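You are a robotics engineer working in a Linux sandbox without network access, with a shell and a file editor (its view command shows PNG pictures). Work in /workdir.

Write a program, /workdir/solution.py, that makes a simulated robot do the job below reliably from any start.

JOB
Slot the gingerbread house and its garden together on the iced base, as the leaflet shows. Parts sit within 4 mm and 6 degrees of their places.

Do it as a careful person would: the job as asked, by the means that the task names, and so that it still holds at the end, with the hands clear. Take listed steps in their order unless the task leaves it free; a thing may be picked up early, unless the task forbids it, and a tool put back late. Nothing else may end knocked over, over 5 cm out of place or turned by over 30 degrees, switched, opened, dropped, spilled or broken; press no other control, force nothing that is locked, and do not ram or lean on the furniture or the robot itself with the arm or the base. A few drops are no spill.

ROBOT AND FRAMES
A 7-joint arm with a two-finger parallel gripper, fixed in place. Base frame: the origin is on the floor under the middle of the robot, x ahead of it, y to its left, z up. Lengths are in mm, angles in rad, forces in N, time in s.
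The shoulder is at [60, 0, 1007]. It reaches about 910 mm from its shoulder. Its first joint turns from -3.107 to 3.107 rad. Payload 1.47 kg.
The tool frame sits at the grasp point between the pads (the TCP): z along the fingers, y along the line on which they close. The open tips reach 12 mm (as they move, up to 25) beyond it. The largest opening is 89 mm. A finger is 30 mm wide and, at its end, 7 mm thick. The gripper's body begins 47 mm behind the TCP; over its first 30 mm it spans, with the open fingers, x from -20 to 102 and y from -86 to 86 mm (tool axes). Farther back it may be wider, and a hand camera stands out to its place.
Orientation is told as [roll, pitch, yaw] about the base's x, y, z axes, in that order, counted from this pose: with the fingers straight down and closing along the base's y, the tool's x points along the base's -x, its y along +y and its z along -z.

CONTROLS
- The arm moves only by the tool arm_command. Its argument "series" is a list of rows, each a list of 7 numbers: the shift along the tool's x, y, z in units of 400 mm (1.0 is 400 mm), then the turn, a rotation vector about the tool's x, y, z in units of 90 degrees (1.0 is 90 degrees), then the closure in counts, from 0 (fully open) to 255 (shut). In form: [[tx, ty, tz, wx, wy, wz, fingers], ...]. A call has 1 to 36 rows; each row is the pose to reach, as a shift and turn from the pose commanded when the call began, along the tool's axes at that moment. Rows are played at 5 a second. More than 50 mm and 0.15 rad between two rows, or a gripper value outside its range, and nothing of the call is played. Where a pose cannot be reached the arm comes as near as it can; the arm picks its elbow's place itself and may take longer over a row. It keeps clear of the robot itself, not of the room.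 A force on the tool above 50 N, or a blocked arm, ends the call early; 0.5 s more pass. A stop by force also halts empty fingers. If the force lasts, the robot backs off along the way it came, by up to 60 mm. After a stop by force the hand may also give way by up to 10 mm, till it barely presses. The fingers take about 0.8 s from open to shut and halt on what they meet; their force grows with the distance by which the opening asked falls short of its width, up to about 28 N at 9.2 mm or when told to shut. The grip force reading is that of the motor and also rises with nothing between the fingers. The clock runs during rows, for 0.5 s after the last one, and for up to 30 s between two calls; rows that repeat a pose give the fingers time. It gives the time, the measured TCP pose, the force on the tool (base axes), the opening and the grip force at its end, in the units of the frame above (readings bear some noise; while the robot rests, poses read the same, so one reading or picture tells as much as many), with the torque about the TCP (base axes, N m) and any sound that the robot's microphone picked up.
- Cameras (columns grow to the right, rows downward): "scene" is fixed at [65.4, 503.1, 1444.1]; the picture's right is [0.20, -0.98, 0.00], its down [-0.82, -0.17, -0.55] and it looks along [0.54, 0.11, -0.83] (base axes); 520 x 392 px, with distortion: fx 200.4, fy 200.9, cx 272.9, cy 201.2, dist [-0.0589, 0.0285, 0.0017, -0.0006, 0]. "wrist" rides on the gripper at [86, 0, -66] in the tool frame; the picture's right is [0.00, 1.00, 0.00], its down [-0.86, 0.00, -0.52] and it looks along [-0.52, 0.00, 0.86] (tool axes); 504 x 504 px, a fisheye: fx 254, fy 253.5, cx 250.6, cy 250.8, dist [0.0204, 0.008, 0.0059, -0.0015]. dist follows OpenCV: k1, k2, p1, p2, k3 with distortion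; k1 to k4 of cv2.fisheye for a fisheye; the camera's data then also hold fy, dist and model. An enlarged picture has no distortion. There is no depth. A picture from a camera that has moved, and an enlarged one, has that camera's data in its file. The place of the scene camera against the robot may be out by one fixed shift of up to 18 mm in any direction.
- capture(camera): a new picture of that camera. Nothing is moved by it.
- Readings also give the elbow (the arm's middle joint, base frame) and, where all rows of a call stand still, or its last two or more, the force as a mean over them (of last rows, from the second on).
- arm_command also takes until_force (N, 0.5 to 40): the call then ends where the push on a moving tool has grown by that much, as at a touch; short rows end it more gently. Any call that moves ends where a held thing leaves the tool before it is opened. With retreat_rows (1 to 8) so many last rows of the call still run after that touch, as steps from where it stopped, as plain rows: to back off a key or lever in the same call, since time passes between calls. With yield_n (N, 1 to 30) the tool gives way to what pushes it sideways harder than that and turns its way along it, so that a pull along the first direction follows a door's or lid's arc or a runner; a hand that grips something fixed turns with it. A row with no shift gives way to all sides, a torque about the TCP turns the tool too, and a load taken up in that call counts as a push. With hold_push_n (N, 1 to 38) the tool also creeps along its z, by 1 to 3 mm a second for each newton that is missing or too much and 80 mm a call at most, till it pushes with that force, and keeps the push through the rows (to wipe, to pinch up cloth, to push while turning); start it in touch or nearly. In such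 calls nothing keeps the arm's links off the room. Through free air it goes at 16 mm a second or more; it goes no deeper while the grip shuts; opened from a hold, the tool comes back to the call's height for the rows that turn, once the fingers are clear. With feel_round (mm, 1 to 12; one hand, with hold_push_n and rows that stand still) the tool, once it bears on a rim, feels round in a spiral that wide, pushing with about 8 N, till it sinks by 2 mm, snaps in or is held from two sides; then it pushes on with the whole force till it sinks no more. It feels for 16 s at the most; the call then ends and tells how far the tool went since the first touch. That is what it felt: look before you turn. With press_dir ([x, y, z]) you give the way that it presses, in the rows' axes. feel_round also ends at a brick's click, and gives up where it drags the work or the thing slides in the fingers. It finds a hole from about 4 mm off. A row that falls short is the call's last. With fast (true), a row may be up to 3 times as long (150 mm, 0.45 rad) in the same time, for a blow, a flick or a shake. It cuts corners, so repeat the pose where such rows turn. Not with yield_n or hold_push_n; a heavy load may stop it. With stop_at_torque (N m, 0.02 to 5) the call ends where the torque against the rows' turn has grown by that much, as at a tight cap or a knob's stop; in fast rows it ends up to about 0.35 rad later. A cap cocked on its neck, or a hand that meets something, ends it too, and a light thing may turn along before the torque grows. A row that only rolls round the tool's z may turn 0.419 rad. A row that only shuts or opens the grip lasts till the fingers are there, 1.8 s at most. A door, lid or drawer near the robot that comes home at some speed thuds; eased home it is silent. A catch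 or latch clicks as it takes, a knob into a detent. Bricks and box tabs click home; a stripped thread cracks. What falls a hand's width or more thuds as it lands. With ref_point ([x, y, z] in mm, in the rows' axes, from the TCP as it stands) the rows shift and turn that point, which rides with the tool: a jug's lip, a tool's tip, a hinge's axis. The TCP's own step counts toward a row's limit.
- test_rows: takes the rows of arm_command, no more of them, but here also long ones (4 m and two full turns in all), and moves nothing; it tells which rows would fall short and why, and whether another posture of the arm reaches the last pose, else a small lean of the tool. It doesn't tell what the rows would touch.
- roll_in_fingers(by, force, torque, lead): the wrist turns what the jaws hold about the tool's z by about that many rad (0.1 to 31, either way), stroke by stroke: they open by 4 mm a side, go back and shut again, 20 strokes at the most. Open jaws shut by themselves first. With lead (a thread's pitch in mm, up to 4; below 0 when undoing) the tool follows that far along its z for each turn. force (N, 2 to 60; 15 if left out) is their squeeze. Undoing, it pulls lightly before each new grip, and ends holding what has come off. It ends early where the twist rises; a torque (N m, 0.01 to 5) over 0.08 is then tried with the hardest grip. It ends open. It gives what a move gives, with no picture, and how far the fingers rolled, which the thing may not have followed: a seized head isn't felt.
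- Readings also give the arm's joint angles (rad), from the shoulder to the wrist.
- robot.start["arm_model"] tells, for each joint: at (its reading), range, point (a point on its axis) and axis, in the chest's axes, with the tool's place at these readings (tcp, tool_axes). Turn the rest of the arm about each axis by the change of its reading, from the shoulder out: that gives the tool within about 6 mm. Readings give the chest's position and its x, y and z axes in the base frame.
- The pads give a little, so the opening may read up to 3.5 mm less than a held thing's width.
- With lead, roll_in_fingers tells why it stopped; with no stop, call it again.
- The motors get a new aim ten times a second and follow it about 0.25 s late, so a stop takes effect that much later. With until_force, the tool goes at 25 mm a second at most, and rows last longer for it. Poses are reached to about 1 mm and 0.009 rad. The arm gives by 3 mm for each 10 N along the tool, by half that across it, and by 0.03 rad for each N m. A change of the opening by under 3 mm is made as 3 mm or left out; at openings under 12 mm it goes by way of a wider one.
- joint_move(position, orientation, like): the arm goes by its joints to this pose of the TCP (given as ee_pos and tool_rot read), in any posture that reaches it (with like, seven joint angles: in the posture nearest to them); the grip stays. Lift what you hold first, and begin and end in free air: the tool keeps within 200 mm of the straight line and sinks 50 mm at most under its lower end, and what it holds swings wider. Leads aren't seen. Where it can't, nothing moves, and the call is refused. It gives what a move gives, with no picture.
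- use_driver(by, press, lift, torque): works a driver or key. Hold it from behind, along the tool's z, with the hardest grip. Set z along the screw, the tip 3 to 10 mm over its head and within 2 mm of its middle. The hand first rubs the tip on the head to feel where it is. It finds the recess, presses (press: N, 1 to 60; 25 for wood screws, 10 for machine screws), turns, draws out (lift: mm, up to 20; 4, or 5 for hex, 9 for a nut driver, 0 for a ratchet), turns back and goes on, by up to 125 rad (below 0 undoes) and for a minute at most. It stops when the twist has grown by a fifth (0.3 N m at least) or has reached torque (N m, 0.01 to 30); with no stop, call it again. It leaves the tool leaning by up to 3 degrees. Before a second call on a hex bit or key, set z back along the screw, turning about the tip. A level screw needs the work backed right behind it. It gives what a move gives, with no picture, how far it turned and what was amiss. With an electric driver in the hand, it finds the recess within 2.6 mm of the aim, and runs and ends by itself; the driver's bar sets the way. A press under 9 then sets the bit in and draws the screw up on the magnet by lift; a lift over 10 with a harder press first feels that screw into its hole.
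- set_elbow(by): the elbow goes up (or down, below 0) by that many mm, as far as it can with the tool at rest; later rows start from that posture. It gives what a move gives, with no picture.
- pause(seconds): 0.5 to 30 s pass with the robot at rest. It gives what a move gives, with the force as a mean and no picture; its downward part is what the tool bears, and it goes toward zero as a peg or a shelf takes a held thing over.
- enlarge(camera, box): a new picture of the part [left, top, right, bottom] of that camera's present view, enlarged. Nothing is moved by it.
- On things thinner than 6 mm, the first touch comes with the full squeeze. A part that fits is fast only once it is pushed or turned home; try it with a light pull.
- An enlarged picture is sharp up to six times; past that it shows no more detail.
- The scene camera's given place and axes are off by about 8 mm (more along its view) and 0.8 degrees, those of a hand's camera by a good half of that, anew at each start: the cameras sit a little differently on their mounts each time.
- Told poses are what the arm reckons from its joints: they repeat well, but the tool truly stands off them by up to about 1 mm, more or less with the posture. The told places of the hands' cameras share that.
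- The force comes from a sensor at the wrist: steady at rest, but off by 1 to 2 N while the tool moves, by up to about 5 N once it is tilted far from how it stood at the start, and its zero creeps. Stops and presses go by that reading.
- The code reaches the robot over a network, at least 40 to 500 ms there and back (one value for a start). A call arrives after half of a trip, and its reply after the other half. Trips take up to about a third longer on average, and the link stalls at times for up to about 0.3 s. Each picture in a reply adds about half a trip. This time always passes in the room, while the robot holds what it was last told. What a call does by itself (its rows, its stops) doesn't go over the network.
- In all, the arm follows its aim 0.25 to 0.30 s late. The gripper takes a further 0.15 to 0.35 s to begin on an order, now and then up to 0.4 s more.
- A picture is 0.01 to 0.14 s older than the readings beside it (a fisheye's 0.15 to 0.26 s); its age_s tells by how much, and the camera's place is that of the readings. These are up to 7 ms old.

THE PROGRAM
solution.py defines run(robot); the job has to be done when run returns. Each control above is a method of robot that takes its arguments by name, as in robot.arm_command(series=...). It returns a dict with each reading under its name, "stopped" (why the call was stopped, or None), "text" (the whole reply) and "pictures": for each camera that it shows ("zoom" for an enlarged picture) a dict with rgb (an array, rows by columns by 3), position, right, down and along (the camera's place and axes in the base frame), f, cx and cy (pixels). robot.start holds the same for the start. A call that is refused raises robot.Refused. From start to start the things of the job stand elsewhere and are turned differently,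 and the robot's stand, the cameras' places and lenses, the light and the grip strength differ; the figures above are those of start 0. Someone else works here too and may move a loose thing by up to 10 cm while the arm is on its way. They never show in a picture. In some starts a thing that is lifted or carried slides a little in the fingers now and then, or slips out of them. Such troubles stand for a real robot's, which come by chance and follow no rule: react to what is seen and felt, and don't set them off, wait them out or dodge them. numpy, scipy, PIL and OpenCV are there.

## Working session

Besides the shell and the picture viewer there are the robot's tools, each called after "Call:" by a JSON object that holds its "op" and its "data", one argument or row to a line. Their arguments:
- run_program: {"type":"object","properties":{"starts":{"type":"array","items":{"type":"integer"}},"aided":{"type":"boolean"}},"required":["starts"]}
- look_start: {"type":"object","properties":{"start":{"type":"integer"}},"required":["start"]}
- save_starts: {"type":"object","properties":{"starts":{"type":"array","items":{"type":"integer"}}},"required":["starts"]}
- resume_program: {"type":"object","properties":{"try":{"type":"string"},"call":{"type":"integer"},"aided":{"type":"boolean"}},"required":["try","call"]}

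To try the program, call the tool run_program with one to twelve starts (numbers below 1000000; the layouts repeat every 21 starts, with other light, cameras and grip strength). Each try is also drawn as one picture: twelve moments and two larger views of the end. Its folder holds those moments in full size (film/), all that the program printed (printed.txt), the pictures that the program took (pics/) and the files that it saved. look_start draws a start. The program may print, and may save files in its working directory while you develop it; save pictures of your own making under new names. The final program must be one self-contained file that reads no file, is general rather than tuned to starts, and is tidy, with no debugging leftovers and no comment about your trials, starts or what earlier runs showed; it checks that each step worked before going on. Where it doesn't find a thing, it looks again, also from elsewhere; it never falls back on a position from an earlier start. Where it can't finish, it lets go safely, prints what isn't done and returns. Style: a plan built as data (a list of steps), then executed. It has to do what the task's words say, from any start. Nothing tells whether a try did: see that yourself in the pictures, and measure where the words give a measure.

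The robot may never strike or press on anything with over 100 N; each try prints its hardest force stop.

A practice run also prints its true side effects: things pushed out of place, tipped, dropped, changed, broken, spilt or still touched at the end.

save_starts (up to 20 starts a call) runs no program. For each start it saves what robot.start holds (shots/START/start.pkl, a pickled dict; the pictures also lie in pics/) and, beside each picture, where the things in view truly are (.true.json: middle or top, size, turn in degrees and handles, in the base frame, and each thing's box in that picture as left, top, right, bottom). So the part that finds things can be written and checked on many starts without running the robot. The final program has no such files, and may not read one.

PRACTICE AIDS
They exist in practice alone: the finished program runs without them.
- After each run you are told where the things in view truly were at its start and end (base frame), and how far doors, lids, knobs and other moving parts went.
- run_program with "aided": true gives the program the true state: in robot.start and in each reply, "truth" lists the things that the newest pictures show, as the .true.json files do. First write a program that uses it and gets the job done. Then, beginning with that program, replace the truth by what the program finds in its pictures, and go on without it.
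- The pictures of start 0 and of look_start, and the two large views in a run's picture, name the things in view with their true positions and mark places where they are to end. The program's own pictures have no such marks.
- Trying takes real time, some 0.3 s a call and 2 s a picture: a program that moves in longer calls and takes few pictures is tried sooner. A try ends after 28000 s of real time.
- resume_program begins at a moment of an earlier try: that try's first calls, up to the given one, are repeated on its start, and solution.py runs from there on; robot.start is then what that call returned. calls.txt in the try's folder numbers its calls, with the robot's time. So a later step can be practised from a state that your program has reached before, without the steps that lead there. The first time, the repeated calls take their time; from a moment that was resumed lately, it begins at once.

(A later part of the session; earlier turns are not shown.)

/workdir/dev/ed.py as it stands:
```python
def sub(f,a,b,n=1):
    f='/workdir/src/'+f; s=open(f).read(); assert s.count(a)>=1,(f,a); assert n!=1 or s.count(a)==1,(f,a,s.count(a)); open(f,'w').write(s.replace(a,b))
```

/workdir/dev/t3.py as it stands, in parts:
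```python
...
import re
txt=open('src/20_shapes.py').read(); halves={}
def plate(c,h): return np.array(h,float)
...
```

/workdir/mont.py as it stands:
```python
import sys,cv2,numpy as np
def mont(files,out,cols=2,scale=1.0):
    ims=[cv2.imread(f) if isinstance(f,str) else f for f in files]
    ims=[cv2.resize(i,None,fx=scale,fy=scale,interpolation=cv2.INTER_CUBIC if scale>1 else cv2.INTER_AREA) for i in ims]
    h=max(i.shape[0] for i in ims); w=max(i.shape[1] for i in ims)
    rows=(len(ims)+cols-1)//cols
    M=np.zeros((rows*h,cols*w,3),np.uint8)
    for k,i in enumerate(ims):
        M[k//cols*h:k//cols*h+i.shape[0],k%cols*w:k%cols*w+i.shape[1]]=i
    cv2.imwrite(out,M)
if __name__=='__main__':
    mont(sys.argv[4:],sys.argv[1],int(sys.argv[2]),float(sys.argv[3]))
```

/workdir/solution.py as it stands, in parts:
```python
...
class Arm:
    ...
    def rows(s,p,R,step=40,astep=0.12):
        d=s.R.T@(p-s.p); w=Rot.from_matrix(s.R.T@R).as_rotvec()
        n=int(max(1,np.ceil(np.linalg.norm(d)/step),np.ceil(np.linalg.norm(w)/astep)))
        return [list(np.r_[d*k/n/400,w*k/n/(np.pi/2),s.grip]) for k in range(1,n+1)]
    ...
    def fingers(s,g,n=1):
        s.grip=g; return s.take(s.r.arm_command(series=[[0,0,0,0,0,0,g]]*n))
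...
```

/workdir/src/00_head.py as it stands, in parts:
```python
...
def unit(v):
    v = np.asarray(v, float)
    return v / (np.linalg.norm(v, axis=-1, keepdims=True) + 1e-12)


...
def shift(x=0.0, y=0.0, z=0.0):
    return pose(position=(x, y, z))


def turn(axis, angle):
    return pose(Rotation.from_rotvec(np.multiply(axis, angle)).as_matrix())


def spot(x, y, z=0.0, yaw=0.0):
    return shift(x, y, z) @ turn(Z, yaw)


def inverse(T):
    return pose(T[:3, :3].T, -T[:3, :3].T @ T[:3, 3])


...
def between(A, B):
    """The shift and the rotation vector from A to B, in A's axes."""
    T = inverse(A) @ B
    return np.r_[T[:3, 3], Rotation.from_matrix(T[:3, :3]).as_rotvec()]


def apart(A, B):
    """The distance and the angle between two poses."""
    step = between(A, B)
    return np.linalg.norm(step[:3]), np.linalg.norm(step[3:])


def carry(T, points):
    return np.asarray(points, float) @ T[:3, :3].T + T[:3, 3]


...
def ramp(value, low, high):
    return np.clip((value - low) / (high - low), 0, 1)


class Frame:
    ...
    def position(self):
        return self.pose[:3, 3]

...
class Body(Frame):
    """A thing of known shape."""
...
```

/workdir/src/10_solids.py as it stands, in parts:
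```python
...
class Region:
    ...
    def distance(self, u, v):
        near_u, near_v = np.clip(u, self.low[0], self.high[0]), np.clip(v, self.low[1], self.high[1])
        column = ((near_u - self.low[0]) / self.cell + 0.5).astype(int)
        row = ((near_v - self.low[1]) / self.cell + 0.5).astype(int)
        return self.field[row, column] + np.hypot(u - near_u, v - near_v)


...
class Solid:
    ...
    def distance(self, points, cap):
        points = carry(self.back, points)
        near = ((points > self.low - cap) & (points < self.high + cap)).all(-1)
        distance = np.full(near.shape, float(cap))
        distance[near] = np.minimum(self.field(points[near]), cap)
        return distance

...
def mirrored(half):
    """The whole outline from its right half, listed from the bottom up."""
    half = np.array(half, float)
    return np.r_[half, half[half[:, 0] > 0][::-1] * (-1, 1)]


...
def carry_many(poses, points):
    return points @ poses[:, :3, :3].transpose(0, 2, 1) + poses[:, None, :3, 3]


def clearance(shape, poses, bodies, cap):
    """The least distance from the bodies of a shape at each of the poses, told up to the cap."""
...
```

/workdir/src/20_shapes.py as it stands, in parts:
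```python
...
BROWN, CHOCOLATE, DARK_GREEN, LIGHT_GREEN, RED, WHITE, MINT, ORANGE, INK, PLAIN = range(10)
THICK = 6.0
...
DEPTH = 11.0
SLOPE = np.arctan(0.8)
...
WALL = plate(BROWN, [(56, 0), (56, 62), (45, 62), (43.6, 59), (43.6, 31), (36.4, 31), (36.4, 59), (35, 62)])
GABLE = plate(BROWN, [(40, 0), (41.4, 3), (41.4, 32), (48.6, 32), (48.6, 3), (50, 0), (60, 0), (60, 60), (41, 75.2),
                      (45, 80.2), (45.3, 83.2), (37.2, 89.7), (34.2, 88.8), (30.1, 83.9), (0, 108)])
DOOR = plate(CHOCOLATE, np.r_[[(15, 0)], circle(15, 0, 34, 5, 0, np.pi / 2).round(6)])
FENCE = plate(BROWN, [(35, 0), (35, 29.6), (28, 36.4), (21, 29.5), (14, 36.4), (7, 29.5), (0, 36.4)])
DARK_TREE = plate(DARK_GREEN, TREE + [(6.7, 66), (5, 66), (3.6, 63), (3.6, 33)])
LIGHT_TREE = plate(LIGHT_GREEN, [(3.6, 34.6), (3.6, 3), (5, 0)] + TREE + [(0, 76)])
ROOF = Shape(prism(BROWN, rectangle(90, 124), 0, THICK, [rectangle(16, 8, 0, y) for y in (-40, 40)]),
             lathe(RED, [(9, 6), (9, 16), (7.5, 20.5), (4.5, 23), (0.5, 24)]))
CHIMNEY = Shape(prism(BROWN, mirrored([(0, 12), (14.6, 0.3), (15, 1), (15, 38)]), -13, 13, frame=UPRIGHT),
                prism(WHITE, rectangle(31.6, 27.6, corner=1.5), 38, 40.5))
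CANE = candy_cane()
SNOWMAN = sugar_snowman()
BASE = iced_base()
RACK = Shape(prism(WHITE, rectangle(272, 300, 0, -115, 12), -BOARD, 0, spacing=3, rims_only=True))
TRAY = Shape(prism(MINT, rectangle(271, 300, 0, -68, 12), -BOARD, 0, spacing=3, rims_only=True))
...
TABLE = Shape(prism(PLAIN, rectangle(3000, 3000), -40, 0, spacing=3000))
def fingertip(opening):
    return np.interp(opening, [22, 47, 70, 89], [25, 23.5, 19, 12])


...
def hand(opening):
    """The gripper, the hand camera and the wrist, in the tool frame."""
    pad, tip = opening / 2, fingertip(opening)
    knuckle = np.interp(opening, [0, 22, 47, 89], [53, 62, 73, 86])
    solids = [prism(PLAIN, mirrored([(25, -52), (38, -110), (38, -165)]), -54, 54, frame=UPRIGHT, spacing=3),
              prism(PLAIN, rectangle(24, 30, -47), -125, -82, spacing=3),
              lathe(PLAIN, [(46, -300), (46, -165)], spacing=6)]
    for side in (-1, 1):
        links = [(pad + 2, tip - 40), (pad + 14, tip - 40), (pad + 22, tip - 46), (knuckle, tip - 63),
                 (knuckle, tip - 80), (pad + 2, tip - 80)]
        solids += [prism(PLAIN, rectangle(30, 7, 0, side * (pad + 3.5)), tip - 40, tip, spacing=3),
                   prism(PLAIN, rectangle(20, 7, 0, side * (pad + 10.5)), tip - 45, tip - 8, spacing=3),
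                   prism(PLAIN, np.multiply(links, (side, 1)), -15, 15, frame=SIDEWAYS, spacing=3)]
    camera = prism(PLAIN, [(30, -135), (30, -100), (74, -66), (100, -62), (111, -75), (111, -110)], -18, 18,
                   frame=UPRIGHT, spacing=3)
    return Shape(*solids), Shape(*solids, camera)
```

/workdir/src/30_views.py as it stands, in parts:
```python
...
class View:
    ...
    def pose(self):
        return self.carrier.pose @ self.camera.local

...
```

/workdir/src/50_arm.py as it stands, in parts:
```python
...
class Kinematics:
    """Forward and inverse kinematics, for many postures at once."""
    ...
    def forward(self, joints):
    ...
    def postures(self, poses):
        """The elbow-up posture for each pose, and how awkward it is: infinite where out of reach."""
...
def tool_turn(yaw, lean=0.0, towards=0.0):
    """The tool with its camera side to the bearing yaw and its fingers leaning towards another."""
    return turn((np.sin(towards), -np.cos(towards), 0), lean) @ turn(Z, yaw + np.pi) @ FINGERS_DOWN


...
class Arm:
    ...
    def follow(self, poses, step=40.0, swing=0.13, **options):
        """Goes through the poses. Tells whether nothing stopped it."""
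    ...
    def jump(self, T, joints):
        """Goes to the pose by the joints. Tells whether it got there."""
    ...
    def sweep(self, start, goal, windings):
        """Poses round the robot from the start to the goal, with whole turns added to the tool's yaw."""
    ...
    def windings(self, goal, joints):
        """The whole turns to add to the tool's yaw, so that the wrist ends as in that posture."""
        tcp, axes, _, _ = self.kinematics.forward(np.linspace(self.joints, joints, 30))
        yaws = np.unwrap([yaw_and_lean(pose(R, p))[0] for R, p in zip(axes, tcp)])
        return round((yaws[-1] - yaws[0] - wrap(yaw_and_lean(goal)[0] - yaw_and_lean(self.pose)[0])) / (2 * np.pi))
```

View /workdir/v/a.png

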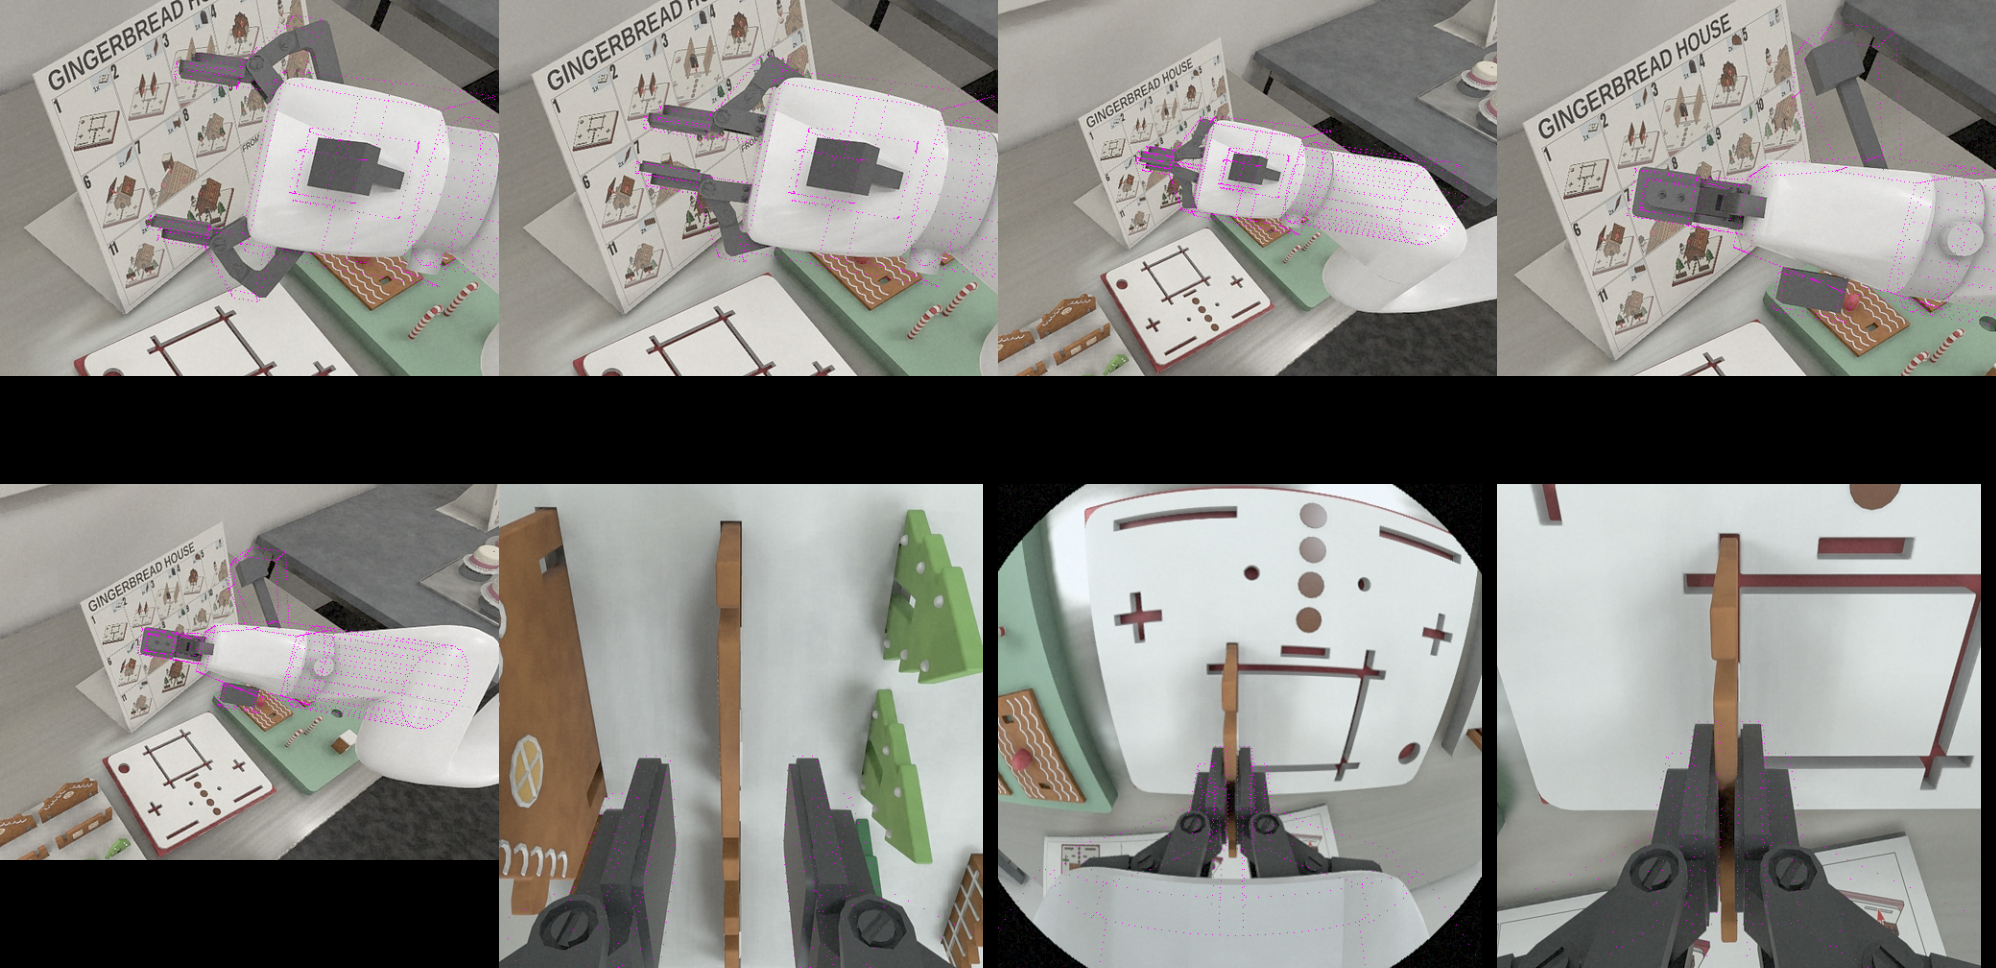

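```bash
cd /workdir; python3 - <<'EOF'
import sys; sys.path.insert(0,'dev')
from ed import sub
sub('20_shapes.py','mirrored([(25, -52), (38, -110), (38, -165)])','mirrored([(22, -45), (26, -52), (38, -110), (38, -165)])')
sub('20_shapes.py','np.multiply(links, (side, 1)), -15, 15,','np.multiply(links, (side, 1)), -18, 18,')
sub('20_shapes.py','''        links = [(pad + 2, tip - 40), (pad + 14, tip - 40), (pad + 22, tip - 46), (knuckle, tip - 63),
                 (knuckle, tip - 80), (pad + 2, tip - 80)]
''','''        links = [(pad + 1, tip - 40), (pad + 16, tip - 38), (pad + 22, tip - 44), (knuckle - 6, tip - 62),
                 (knuckle, tip - 68), (knuckle, tip - 80), (pad + 1, tip - 80)]
''')
EOF
cat > src/60_plan.py <<'EOF'
# ---------------------------------------------------------------------------------------------
# The plan
# ---------------------------------------------------------------------------------------------

# A pinch: the point between the pads, the line on which they close, the width, and what it costs.
Pinch = namedtuple("Pinch", "point axis width cost")
Kind = namedtuple("Kind", "name shape colour symmetries pinches")
Step = namedtuple("Step", "kind label place entry board stock")

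AS_IS = (np.eye(4),)
EITHER_WAY = (np.eye(4), turn(Z, np.pi))


def by_faces(shape, width=THICK, pitch=5):
    """Pinches across the faces of a flat part."""
    points = np.array(list(product(np.arange(-60, 61, pitch), [0], np.arange(2, 108, pitch))), float)
    return [Pinch(point, Y, width, 0) for point in points[shape.distance(points) < -1]]


def round_about(heights, width, angles=range(0, 180, 15), cost=0):
    """Pinches across the z axis of a round part."""
    return [Pinch(Z * z, turn(Z, angle * DEG)[:3, 0], width, cost) for z in heights for angle in angles]


WALLS = Kind("side wall", WALL, BROWN, EITHER_WAY, by_faces(WALL))
DOORS = Kind("door", DOOR, CHOCOLATE, EITHER_WAY, by_faces(DOOR))
GABLES = Kind("gable", GABLE, BROWN, EITHER_WAY, by_faces(GABLE))
SNOWMEN = Kind("snowman", SNOWMAN, RED, AS_IS, round_about([38], 23, range(-30, 31, 15)))
ROOFS = Kind("roof panel", ROOF, BROWN, EITHER_WAY, round_about([13], 18))
CHIMNEYS = Kind("chimney", CHIMNEY, BROWN, EITHER_WAY, round_about([30], 31.6, [0]) + round_about([30], 27.6, [90]))
DARK_TREES = Kind("dark tree half", DARK_TREE, DARK_GREEN, EITHER_WAY, by_faces(DARK_TREE))
LIGHT_TREES = Kind("light tree half", LIGHT_TREE, LIGHT_GREEN, EITHER_WAY, by_faces(LIGHT_TREE))
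CANES = Kind("candy cane", CANE, RED, AS_IS, by_faces(CANE, 8))
FENCES = Kind("fence", FENCE, BROWN, EITHER_WAY, by_faces(FENCE))


def in_slot(x, y, degrees=0):
    return spot(x, y, -DEPTH, degrees * DEG)


def on_slope(side):
    return shift(35.6 * side, 40, 79.55 - DEPTH) @ turn(Y, SLOPE * side)


# The leaflet's steps. Places are in the base's frame, the stock is where the kit holds the part,
# and the entry is how far over its place a part first meets what takes it.
PLAN = [
    Step(WALLS, "left side wall", in_slot(-45, 40, 90), 11, "rack", in_slot(66, -60)),
    Step(WALLS, "right side wall", in_slot(45, 40, 90), 11, "rack", in_slot(-66, -60)),
    Step(DOORS, "door", in_slot(0, -12), 11, "rack", in_slot(0, -235)),
    Step(GABLES, "back gable", in_slot(0, 80), 62, "rack", in_slot(66, 0)),
    Step(GABLES, "front gable", in_slot(0, 0), 62, "rack", in_slot(-66, 0)),
    Step(SNOWMEN, "snowman", in_slot(-112, 70), 11, None, None),
    Step(ROOFS, "left roof panel", on_slope(-1), 9, "tray", shift(-64)),
    Step(ROOFS, "right roof panel", on_slope(1), 9, "tray", shift(64)),
    Step(CHIMNEYS, "chimney", shift(0, 40, 103.7 - DEPTH), 6, "tray", shift(0, -177)),
    Step(DARK_TREES, "left dark tree half", in_slot(-102, -35), 11, "rack", in_slot(-34, -120)),
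    Step(DARK_TREES, "right dark tree half", in_slot(102, -35), 11, "rack", in_slot(-100, -120)),
    Step(LIGHT_TREES, "left light tree half", in_slot(-102, -35, 90), 66, "rack", in_slot(34, -120)),
    Step(LIGHT_TREES, "right light tree half", in_slot(102, -35, 90), 66, "rack", in_slot(100, -120)),
    Step(CANES, "left candy cane", in_slot(-34, -58, 180), 11, "tray", in_slot(-95.5, -113)),
    Step(CANES, "right candy cane", in_slot(34, -58), 11, "tray", in_slot(-35.5, -113)),
    Step(FENCES, "left fence", in_slot(-78, -94), 11, "rack", in_slot(66, -180)),
    Step(FENCES, "right fence", in_slot(78, -94), 11, "rack", in_slot(-66, -180)),
]


EOF
cat > src/65_grips.py <<'EOF'
# ---------------------------------------------------------------------------------------------
# Choosing a grip
# ---------------------------------------------------------------------------------------------

# A transfer: the tool's pose on the part, the part's width there, and where the part is to go.
Transfer = namedtuple("Transfer", "grip width goal cost")

STANDOFF = 45.0
GRIPS = {}


def gap_for(width):
    """The opening with which the fingers pass a part of that width."""
    return int(min(89, width + 10))


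def grips_of(kind):
    """Every way to hold a part: the tool's poses in the part's frame, the widths and the costs."""
    if kind.name in GRIPS:
        return GRIPS[kind.name]
    shape, poses, widths, costs = kind.shape, [], [], []
    rolls = np.array([turn(Y, angle * DEG) for angle in range(0, 360, 10)])
    for point, axis, width, cost in kind.pinches:
        tip = fingertip(width)
        bites = [(0, 12)] if width < 10 else list(product((-8, -4, 0, 4, 8), (5, 8, 12, 16, 20)))
        for side, (offset, bite) in product((1, -1), bites):
            down = -Z if abs(axis[2]) < 0.9 else X
            across = unit(np.cross(side * axis, down))
            turned = pose(np.c_[across, side * axis, np.cross(across, side * axis)], point) @ rolls
            poses.append(turned @ shift(-offset, 0, bite - tip))
            widths += [width] * len(rolls)
            costs += [cost] * len(rolls)
    poses, widths, costs = np.concatenate(poses), np.array(widths, float), np.array(costs, float)
    pads = np.array(list(product(np.arange(-13.5, 14, 3), (-0.5, 0.5), np.arange(-38.5, 0, 3))))
    for width in np.unique(widths):
        same = widths == width
        points = pads * (1, width, 1) + Z * fingertip(width)
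        touch = shape.distance(carry_many(poses[same], points)) < 1.0
        area = 9 * np.minimum(touch[:, pads[:, 1] < 0].sum(1), touch[:, pads[:, 1] > 0].sum(1))
        contact = touch @ points / np.maximum(touch.sum(1), 1)[:, None]
        middle = carry_many(np.linalg.inv(poses[same]), shape.points.mean(0, keepdims=True))[:, 0]
        lever = np.abs(carry_many(poses[same], contact[:, None])[:, 0, 0] - shape.points[:, 0].mean())
        costs[same] += (1.5 * np.log(600 / np.clip(area, 1, 600)) + 1e3 * (area < 18) + lever / 20
                        + np.abs(contact[:, 0]) / 15 + 1.5 * ramp(-middle[:, 0], 0, 15))
    GRIPS[kind.name] = poses[costs < 1e3], widths[costs < 1e3], costs[costs < 1e3]
    return GRIPS[kind.name]


def lean_of(poses):
    return np.arccos(np.clip(-poses[..., 2, 2], -1, 1))


def crowding(room):
    """What it costs to pass things with so little room."""
    return np.where(room < 1.5, np.inf, 3 * ramp(-room, -6, -1.5) ** 2)


def choose_transfer(kinematics, part, goals, entry, scenery, patience=4000):
    """The best grip that takes the part from where it is to one of the goals, or None."""
    grips, widths, costs = grips_of(part.kind)
    which, grip = (index.ravel() for index in np.indices((len(goals), len(grips))))
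    picks, puts = part.pose @ grips[grip], np.array(goals)[which] @ grips[grip]
    leans = np.stack([lean_of(picks), lean_of(puts)])
    costs = costs[grip] + ((leans / (32 * DEG)) ** 2).sum(0)
    order = np.flatnonzero(leans.max(0) < 66 * DEG)
    order = order[np.argsort(costs[order])][:patience]
    others = [body for body in scenery if body is not part]
    alone = [Body("", part.shape, np.eye(4))]
    best = None
    for batch in np.array_split(order, len(order) // 60 + 1):
        if best is not None and costs[batch[0]] > best.cost:
            break
        for width in np.unique(widths[grip[batch]]):
            rest = batch[widths[grip[batch]] == width]
            open_hand = hand(gap_for(width))[1]
            raised = np.array(goals)[which] @ shift(z=entry + 8) @ grips[grip]
            checks = [lambda k: crowding(clearance(open_hand, grips[grip[k]], alone, 3) * 2),
                      lambda k: crowding(clearance(open_hand, puts[k], others, 6)),
                      lambda k: crowding(clearance(open_hand, picks[k], others, 6)),
                      lambda k: np.maximum(*(kinematics.postures(T)[1] for T in (picks[k], shift(z=30) @ picks[k]))),
                      lambda k: np.maximum(*(kinematics.postures(T)[1] for T in (puts[k], raised[k])))]
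            checks += [lambda k, poses=poses, back=back:
                       crowding(clearance(open_hand, poses[k] @ shift(z=-back), others, 3) * 2)
                       for poses in (picks, puts) for back in (STANDOFF / 2, STANDOFF)]
            for check in checks:
                if len(rest):
                    costs[rest] += check(rest)
                    rest = rest[costs[rest] < (np.inf if best is None else best.cost)]
            if len(rest):
                k = rest[costs[rest].argmin()]
                best = Transfer(grips[grip[k]], width, goals[which[k]], costs[k])
    return best


class Part(Body):
    """A part of the kit."""

    def __init__(self, step, local, parent=None):
        super().__init__(step.label, step.kind.shape, local, parent)
        self.kind = step.kind


EOF
cat > dev/lay.py <<'EOF'
exec(open('/workdir/dev/S.py').read())
def layout(i):
    st=pickle.load(open(f'/workdir/shots/{i}/start.pkl','rb'))
    t=json.load(open(f'/workdir/shots/{i}/pics/000_scene.true.json'))['things']
    g=lambda n:[x for x in t if x['name']==n]
    b=g('iced house base')[0]; base=Body('base',BASE,spot(*b['centre'][:2],760,b['yaw']*DEG))
    G=g('gingerbread gable'); rack=Body('rack',RACK,spot(*np.mean([x['centre'][:2] for x in G],0),760,G[0]['yaw']*DEG))
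    G=g('gingerbread roof panel'); tray=Body('tray',TRAY,spot(*np.mean([x['centre'][:2] for x in G],0),760,G[0]['yaw']*DEG))
    return st,dict(base=base,rack=rack,tray=tray,table=Body('table',TABLE,shift(z=740)))
EOF
cat > dev/t7.py <<'EOF'
exec(open('/workdir/dev/lay.py').read())
for i in map(int,sys.argv[1:]):
    st,B=layout(i); K=Kinematics(st); print('start',i)
    parts=[Part(s,s.stock,B[s.board]) if s.board else Part(s,B['tray'].pose@spot(170,-100,-20,1)) for s in PLAN]
    for s,p in zip(PLAN,parts):
        t0=time.time(); tr=choose_transfer(K,p,[B['base'].pose@s.place@y for y in s.kind.symmetries],s.entry,list(B.values())+parts)
        if tr is None: print('  ',s.label,'NONE r=%.0f'%np.hypot(*(p.position[:2]-[60,0])),'%.1fs'%(time.time()-t0))
        elif len(sys.argv)==2 or tr.cost>7: print('  ',s.label,tr.grip[:3,3].round(),'x',tr.grip[:3,0].round(1),'lean %.0f %.0f'%(lean_of(p.pose@tr.grip)/DEG,lean_of(tr.goal@tr.grip)/DEG),'cost %.1f'%tr.cost,'r=%.0f'%np.hypot(*(p.position[:2]-[60,0])),'%.1fs'%(time.time()-t0))
        p.put(B['base'].pose@s.place,B['base'])
EOF
python3 dev/t7.py 0; python3 dev/t7.py 1 2 3 4 5 6 7 8 9 10
```

```text
start 0
   left side wall [17.  0. 70.] x [-1.   0.   0.2] lean 10 10 cost 1.4 r=617 2.4s
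   right side wall [ 9.  0. 69.] x [ 0.9  0.  -0.3] lean 20 20 cost 1.5 r=687 1.5s
   door [ 0.  0. 50.] x [-1.  0.  0.] lean 0 0 cost 0.0 r=510 0.3s
   back gable [  0.   0. 105.] x [-1.  0.  0.] lean 0 0 cost 0.0 r=671 1.7s
   front gable [ 4.  0. 84.] x [ 0.9  0.  -0.3] lean 20 20 cost 1.3 r=736 1.8s
   snowman [ 0.  0. 43.] x [-0.5 -0.9  0. ] lean 0 0 cost 2.1 r=677 1.1s
   left roof panel NONE r=641 2.8s
   right roof panel NONE r=696 1.6s
   chimney [ 0.  0. 34.] x [0. 1. 0.] lean 0 0 cost 0.0 r=512 0.4s
   left dark tree half [ 0.  0. 45.] x [1. 0. 0.] lean 0 0 cost 0.0 r=620 0.4s
   right dark tree half [ 0.  0. 45.] x [1. 0. 0.] lean 0 0 cost 0.0 r=662 0.1s
   left light tree half NONE r=581 3.7s
   right light tree half NONE r=548 3.2s
   left candy cane [12.  0. 75.] x [-1.   0.   0.2] lean 10 10 cost 2.4 r=524 0.3s
   right candy cane [12.  0. 75.] x [-1.   0.   0.2] lean 10 10 cost 2.4 r=549 0.1s
   left fence [ 0.  0. 45.] x [-1.  0.  0.] lean 0 0 cost 0.7 r=513 0.6s
   right fence [ 0.  0. 45.] x [-1.  0.  0.] lean 0 0 cost 0.7 r=595 0.3s
start 1
   right side wall [26.  0. 58.] x [-0.9  0.   0.5] lean 30 30 cost 7.1 r=762 4.8s
   back gable NONE r=765 5.6s
   front gable NONE r=815 3.6s
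   left roof panel NONE r=648 2.8s
   right roof panel NONE r=703 1.6s
   left light tree half NONE r=664 3.6s
   right light tree half NONE r=640 3.2s
start 2
   front gable NONE r=826 3.4s
   left roof panel NONE r=610 1.5s
   right roof panel NONE r=662 1.5s
   left light tree half NONE r=670 3.2s
   right light tree half NONE r=632 3.0s
start 3
   back gable NONE r=749 3.9s
   front gable NONE r=800 3.4s
   left roof panel NONE r=659 1.5s
   right roof panel NONE r=721 1.5s
   left light tree half NONE r=648 3.2s
   right light tree half NONE r=625 3.2s
start 4
   front gable NONE r=793 3.4s
   left roof panel NONE r=557 1.5s
   right roof panel NONE r=609 1.5s
   left light tree half NONE r=637 3.1s
   right light tree half NONE r=603 3.1s
start 5
   left roof panel NONE r=475 1.5s
   right roof panel NONE r=523 1.5s
   left light tree half NONE r=610 3.3s
   right light tree half NONE r=560 3.4s
start 6
   left roof panel NONE r=474 1.5s
   right roof panel NONE r=512 1.5s
   left light tree half NONE r=628 3.2s
   right light tree half NONE r=589 3.2s
start 7
   right side wall [19.  0. 64.] x [-0.9  0.   0.3] lean 20 20 cost 7.5 r=731 4.5s
   back gable NONE r=773 3.9s
   front gable NONE r=790 3.5s
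   left roof panel NONE r=674 1.5s
   right roof panel NONE r=732 1.5s
   left light tree half NONE r=655 3.2s
   right light tree half NONE r=652 3.1s
start 8
   left roof panel NONE r=697 1.6s
   right roof panel NONE r=783 1.7s
   left light tree half NONE r=590 3.5s
   right light tree half NONE r=567 3.4s
start 9
   left roof panel NONE r=620 1.6s
   right roof panel NONE r=668 1.6s
   left light tree half NONE r=658 3.6s
   right light tree half NONE r=606 3.2s
start 10
   back gable NONE r=743 4.6s
   front gable NONE r=754 3.8s
   left roof panel NONE r=622 1.6s
   right roof panel NONE r=693 1.7s
   left light tree half NONE r=624 3.2s
   right light tree half NONE r=625 2.9s
```

```bash
cd /workdir; cat > dev/t8.py <<'EOF'
exec(open('/workdir/dev/lay.py').read())
for i in range(11):
    st,B=layout(i); K=Kinematics(st); S=K.points[1]; R=B['rack'].pose
    loc=carry(inverse(R),S)
    out=[]
    for gx in (66,-66):
      for tilt in (0,5):
        best=[]
        for lean in range(-60,61,10):
          for x in (-40,0,40):
            T=R@shift(gx,0,-11)@turn(X,tilt*DEG)@shift(x,0,100-abs(x)*.8-12)@turn(Y,lean*DEG)@FINGERS_DOWN@shift(z=-12)
            W=carry(T,[0,0,-247])-S; a=W@T[:3,2]; b=np.sqrt(W@W-a*a); best.append((np.hypot(a,b-76),lean,x))
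        out.append('%.0f (%d,%d)'%min(best))
    print(i,'shoulder in rack frame',loc.round(),*out,sep='  ')
q=np.zeros((200,7)); q[:,3]=np.linspace(-.2,1,200); p=K.forward(q)[2]; d=np.linalg.norm(p[:,5]-p[:,1],axis=1); print(d.max(),q[d.argmax(),3],K.low,K.high, st['arm_model']['range'])
print(np.c_[q[::20,3],d[::20]].T)
EOF
python3 dev/t8.py; python3 - <<'EOF'
import json
for i in (1,2): print(json.load(open(f'/workdir/shots/{i}/pics/000_wrist.true.json'))['things'][-3:])
EOF
cat runs/009_start1/printed.txt | tail -5; ls runs/009_start1
```

```text
0  shoulder in rack frame  [ 346. -610.  247.]  536 (50,40)  517 (40,40)  558 (60,40)  544 (60,40)
1  shoulder in rack frame  [ 303. -727.  247.]  651 (40,40)  630 (40,40)  663 (60,40)  646 (50,40)
2  shoulder in rack frame  [ 444. -650.  247.]  590 (60,40)  574 (50,40)  628 (60,40)  615 (60,40)
3  shoulder in rack frame  [ 297. -713.  247.]  637 (40,40)  615 (40,40)  648 (60,40)  631 (50,40)
4  shoulder in rack frame  [ 387. -650.  247.]  581 (50,40)  563 (50,40)  609 (60,40)  595 (60,40)
5  shoulder in rack frame  [ 512. -500.  247.]  467 (60,40)  454 (60,40)  531 (60,40)  520 (60,40)
6  shoulder in rack frame  [ 426. -610.  247.]  547 (60,40)  531 (50,40)  585 (60,40)  572 (60,40)
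7  shoulder in rack frame  [ 101. -772.  247.]  697 (20,-40)  671 (0,40)  696 (30,40)  672 (40,0)
8  shoulder in rack frame  [ 266. -662.  247.]  587 (50,0)  563 (40,0)  595 (60,40)  577 (50,40)
9  shoulder in rack frame  [ 570. -502.  247.]  494 (60,40)  482 (60,40)  568 (60,40)  558 (60,40)
10  shoulder in rack frame  [  60. -743.  247.]  669 (-10,40)  642 (-10,40)  667 (40,-40)  642 (30,0)
648.8671349142991 0.3969849246231156 [-2.9  -1.87 -2.9   0.1  -2.9  -1.51 -2.9 ] [2.9  1.91 2.9  3.01 2.9  2.96 2.9 ] [[-3.05433, 3.05433], [-2.02458, 2.05949], [-3.05433, 3.05433], [-0.05236, 3.15905], [-3.05433, 3.05433], [-1.65806, 3.10669], [-3.05433, 3.05433]]
[[ -0.2   -0.08   0.04   0.16   0.28   0.4    0.52   0.64   0.76   0.89]
 [620.09 630.45 638.53 644.31 647.76 648.87 647.64 644.07 638.17 629.98]]
[{'name': 'gingerbread roof panel', 'centre': [733.0, 203.0, 772.0], 'size': [90.0, 124.0, 24.0], 'yaw': -43.0, 'tilt': 0, 'foot_top_z': [760.0, 784.0], 'box': [159, 307, 236, 359]}, {'name': 'candy cane', 'centre': [590.0, 181.0, 782.0], 'size': [28.0, 8.0, 66.0], 'yaw': -43.0, 'tilt': 2, 'foot_top_z': [748.0, 816.0], 'box': [160, 271, 179, 302]}, {'name': 'chocolate door', 'centre': [125.0, 573.0, 773.0], 'size': [30.0, 6.0, 49.0], 'yaw': -38.0, 'tilt': 0, 'foot_top_z': [749.0, 798.0], 'box': [436, -14, 456, 1]}]
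[{'name': 'gingerbread roof panel', 'centre': [696.0, 184.0, 772.0], 'size': [90.0, 124.0, 24.0], 'yaw': -45.0, 'tilt': 0, 'foot_top_z': [760.0, 784.0], 'box': [166, 353, 235, 392]}, {'name': 'candy cane', 'centre': [552.0, 167.0, 782.0], 'size': [28.0, 8.0, 66.0], 'yaw': -45.0, 'tilt': 2, 'foot_top_z': [748.0, 816.0], 'box': [170, 329, 188, 358]}, {'name': 'chocolate door', 'centre': [72.0, 607.0, 773.0], 'size': [30.0, 6.0, 49.0], 'yaw': -48.0, 'tilt': 0, 'foot_top_z': [749.0, 798.0], 'box': [453, 41, 503, 88]}]
(0, 2, 0) [-0.25  0.14  0.3 ] [ 0. -2.  0.] [-0.03  0.08  0.1 ] [ 0. -2.  0.]
(-2, -2, 0) [ 0.37 -0.34  0.1 ] [0. 0. 0.] [ 0.37 -0.34  0.2 ] [ 0. -2.  0.]
(0, 0, 20) [ 0.17 -0.38  0.3 ] [ 2. -2.  0.] [ 0.17 -0.38  0.3 ] [0. 0. 0.]
{'stopped': None, 'text': 'would fall short: row 15, 16, 17, 18, 19 (row 15: joint 7 at its end (1 is at the shoulder); short by 0.0 mm and 0.14 rad; another posture of the arm reaches the last pose)', 'would fall short': 'row 15, 16, 17, 18, 19 (row 15: joint 7 at its end (1 is at the shoulder); short by 0.0 mm and 0.14 rad; another posture of the arm reaches the last pose)', 'pictures': {}}
{'stopped': None, 'text': 'every row is in reach', 'every row is in reach': '', 'pictures': {}}
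calls.txt
film
film.png
pics
printed.txt
solution.py
```

```bash
cd /workdir; cat > build.sh <<'EOF'
#!/bin/bash
# build.sh [extra files appended]
cat /workdir/src/[0-9]*.py "$@" > /workdir/solution.py
EOF
chmod +x build.sh
cat > dev/x8.py <<'EOF'
def run(robot):
    arm=Arm(robot); K=arm.kinematics; np.set_printoptions(precision=2,suppress=True)
    t=robot.start['truth']; t=t['things'] if isinstance(t,dict) else t
    g=lambda n:[x for x in t if x['name']==n]
    b=g('iced house base')[0]; base=spot(*b['centre'][:2],760,b['yaw']*DEG)
    G=g('gingerbread gable'); rack=spot(*np.mean([x['centre'][:2] for x in G],0),760,G[0]['yaw']*DEG)
    arm.fingers(0)
    def go(T):
        q,a=K.postures(T); w=arm.windings(T,q[0]); P=arm.sweep(arm.pose,T,w); t0=arm.reply['t']; ok=arm.follow(P)
        print('go',ok,w,q[0],arm.joints,apart(arm.pose,T),arm.reply['t']-t0)
    for name,F,y in (('rack',rack,-265),('base',base,-115)):
        T=F@shift(0,y-22,10)@tool_turn(0)
        if name=='rack':
            H=shift(z=300)@T; q,a=K.postures(H); print('jump',arm.jump(H,q[0]),arm.joints,q[0],arm.reply['t'])
        go(shift(z=150)@T); arm.follow([T],step=20,until_force=6)
        p0=arm.pose
        for k in range(3):
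            ok=arm.follow([F@shift(0,y-22+10*(k+1),10)@tool_turn(0)],step=2,until_force=12)
            print(name,ok,between(F,arm.pose)[:3],arm.reply['ft_force'],arm.reply['stopped'],arm.reply['tool_rot'])
            if not ok: break
        arm.follow([T,shift(z=150)@T])
    print(robot.test_rows(series=arm.rows([arm.pose@shift(x=10)])))
EOF
./build.sh dev/x8.py
```

```text
(no output)
```

Call:
{"op": "run_program", "data": {
  "starts": [7],
  "aided": true
}}

```text
start 7: the program ran to its end; ended at 37 s after 14 calls; force stops 0; side effects: none; picture: runs/010_start7/film.png
truly, at the start (base frame, mm): iced house base middle [448.0, 396.0, 750.0], turned -40.0 degrees; gingerbread side wall middle [159.0, 724.0, 780.0], turned -21.0 degrees; gingerbread gable middle [180.0, 780.0, 803.0], turned -21.0 degrees; dark tree half middle [106.0, 680.0, 782.0], turned -21.0 degrees; light tree half middle [232.0, 633.0, 787.0], turned -21.0 degrees; gingerbread fence middle [117.0, 612.0, 767.0], turned -21.0 degrees; gingerbread roof panel middle [694.0, 230.0, 772.0], turned -48.0 degrees; candy cane middle [595.0, 170.0, 782.0], turned -48.0 degrees; gingerbread side wall middle [283.0, 677.0, 780.0], turned -21.0 degrees; gingerbread gable middle [304.0, 734.0, 803.0], turned -21.0 degrees; dark tree half middle [168.0, 656.0, 782.0], turned -21.0 degrees; light tree half middle [293.0, 609.0, 787.0], turned -21.0 degrees; gingerbread fence middle [240.0, 565.0, 767.0], turned -21.0 degrees; gingerbread roof panel middle [780.0, 134.0, 772.0], turned -48.0 degrees; candy cane middle [635.0, 126.0, 782.0], turned -48.0 degrees; chocolate door middle [159.0, 537.0, 773.0], turned -21.0 degrees
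truly, at the end (base frame, mm): iced house base middle [449.0, 397.0, 750.0], turned -40.0 degrees; gingerbread side wall middle [168.0, 745.0, 780.0], turned -21.0 degrees; gingerbread gable middle [189.0, 801.0, 803.0], turned -21.0 degrees; dark tree half middle [115.0, 701.0, 782.0], turned -21.0 degrees; light tree half middle [240.0, 653.0, 787.0], turned -21.0 degrees; gingerbread fence middle [125.0, 633.0, 767.0], turned -21.0 degrees; gingerbread roof panel middle [694.0, 230.0, 772.0], turned -48.0 degrees; gingerbread side wall middle [291.0, 698.0, 780.0], turned -21.0 degrees; gingerbread gable middle [312.0, 754.0, 803.0], turned -21.0 degrees; dark tree half middle [176.0, 677.0, 782.0], turned -21.0 degrees; light tree half middle [302.0, 630.0, 787.0], turned -21.0 degrees; gingerbread fence middle [249.0, 586.0, 767.0], turned -21.0 degrees; gingerbread roof panel middle [780.0, 134.0, 772.0], turned -48.0 degrees; chocolate door middle [168.0, 558.0, 773.0], turned -21.0 degrees; sugar snowman middle [539.0, 34.0, 769.0], turned 20.0 degrees; roof board middle [686.0, 137.0, 750.0], turned -48.0 degrees
ne, as far along as the tool got [0.01, -0.004, 2.447]
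{'stopped': None, 'text': 'every row is in reach', 'every row is in reach': '', 'truth': [{'name': 'iced house base', 'centre': [449.0, 397.0, 750.0], 'size': [280.0, 230.0, 21.0], 'yaw': -40.0, 'tilt': 0, 'foot_top_z': [740.0, 761.0]}, {'name': 'gingerbread side wall', 'centre': [168.0, 745.0, 780.0], 'size': [112.0, 6.0, 62.0], 'yaw': -21.0, 'tilt': 0, 'foot_top_z': [749.0, 811.0]}, {'name': 'gingerbread gable', 'centre': [189.0, 801.0, 803.0], 'size': [120.0, 6.0, 108.0], 'yaw': -21.0, 'tilt': 0, 'foot_top_z': [749.0, 857.0]}, {'name': 'dark tree half', 'centre': [115.0, 701.0, 782.0], 'size': [54.0, 6.0, 66.0], 'yaw': -21.0, 'tilt': 0, 'foot_top_z': [749.0, 815.0]}, {'name': 'light tree half', 'centre': [240.0, 653.0, 787.0], 'size': [54.0, 6.0, 76.0], 'yaw': -21.0, 'tilt': 0, 'foot_top_z': [749.0, 825.0]}, {'name': 'gingerbread fence', 'centre': [125.0, 633.0, 767.0], 'size': [70.0, 6.0, 36.0], 'yaw': -21.0, 'tilt': 0, 'foot_top_z': [749.0, 785.0]}, {'name': 'gingerbread roof panel', 'centre': [694.0, 230.0, 772.0], 'size': [90.0, 124.0, 24.0], 'yaw': -48.0, 'tilt': 0, 'foot_top_z': [760.0, 784.0]}, {'name': 'candy cane', 'centre': [595.0, 170.0, 782.0], 'size': [28.0, 8.0, 66.0], 'yaw': -48.0, 'tilt': 2, 'foot_top_z': [748.0, 816.0]}, {'name': 'gingerbread side wall', 'centre': [291.0, 698.0, 780.0], 'size': [112.0, 6.0, 62.0], 'yaw': -21.0, 'tilt': 0, 'foot_top_z': [749.0, 811.0]}, {'name': 'gingerbread gable', 'centre': [312.0, 754.0, 803.0], 'size': [120.0, 6.0, 108.0], 'yaw': -21.0, 'tilt': 0, 'foot_top_z': [749.0, 857.0]}, {'name': 'dark tree half', 'centre': [176.0, 677.0, 782.0], 'size': [54.0, 6.0, 66.0], 'yaw': -21.0, 'tilt': 0, 'foot_top_z': [749.0, 815.0]}, {'name': 'light tree half', 'centre': [302.0, 630.0, 787.0], 'size': [54.0, 6.0, 76.0], 'yaw': -21.0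, 'tilt': 0, 'foot_top_z': [749.0, 825.0]}, {'name': 'gingerbread fence', 'centre': [249.0, 586.0, 767.0], 'size': [70.0, 6.0, 36.0], 'yaw': -21.0, 'tilt': 0, 'foot_top_z': [749.0, 785.0]}, {'name': 'gingerbread roof panel', 'centre': [780.0, 134.0, 772.0], 'size': [90.0, 124.0, 24.0], 'yaw': -48.0, 'tilt': 0, 'foot_top_z': [760.0, 784.0]}, {'name': 'candy cane', 'centre': [635.0, 126.0, 782.0], 'size': [28.0, 8.0, 66.0], 'yaw': -48.0, 'tilt': 2, 'foot_top_z': [748.0, 816.0]}, {'name': 'chocolate door', 'centre': [168.0, 558.0, 773.0], 'size': [30.0, 6.0, 49.0], 'yaw': -21.0, 'tilt': 0, 'foot_top_z': [749.0, 798.0]}], 'pictures': {}}
```

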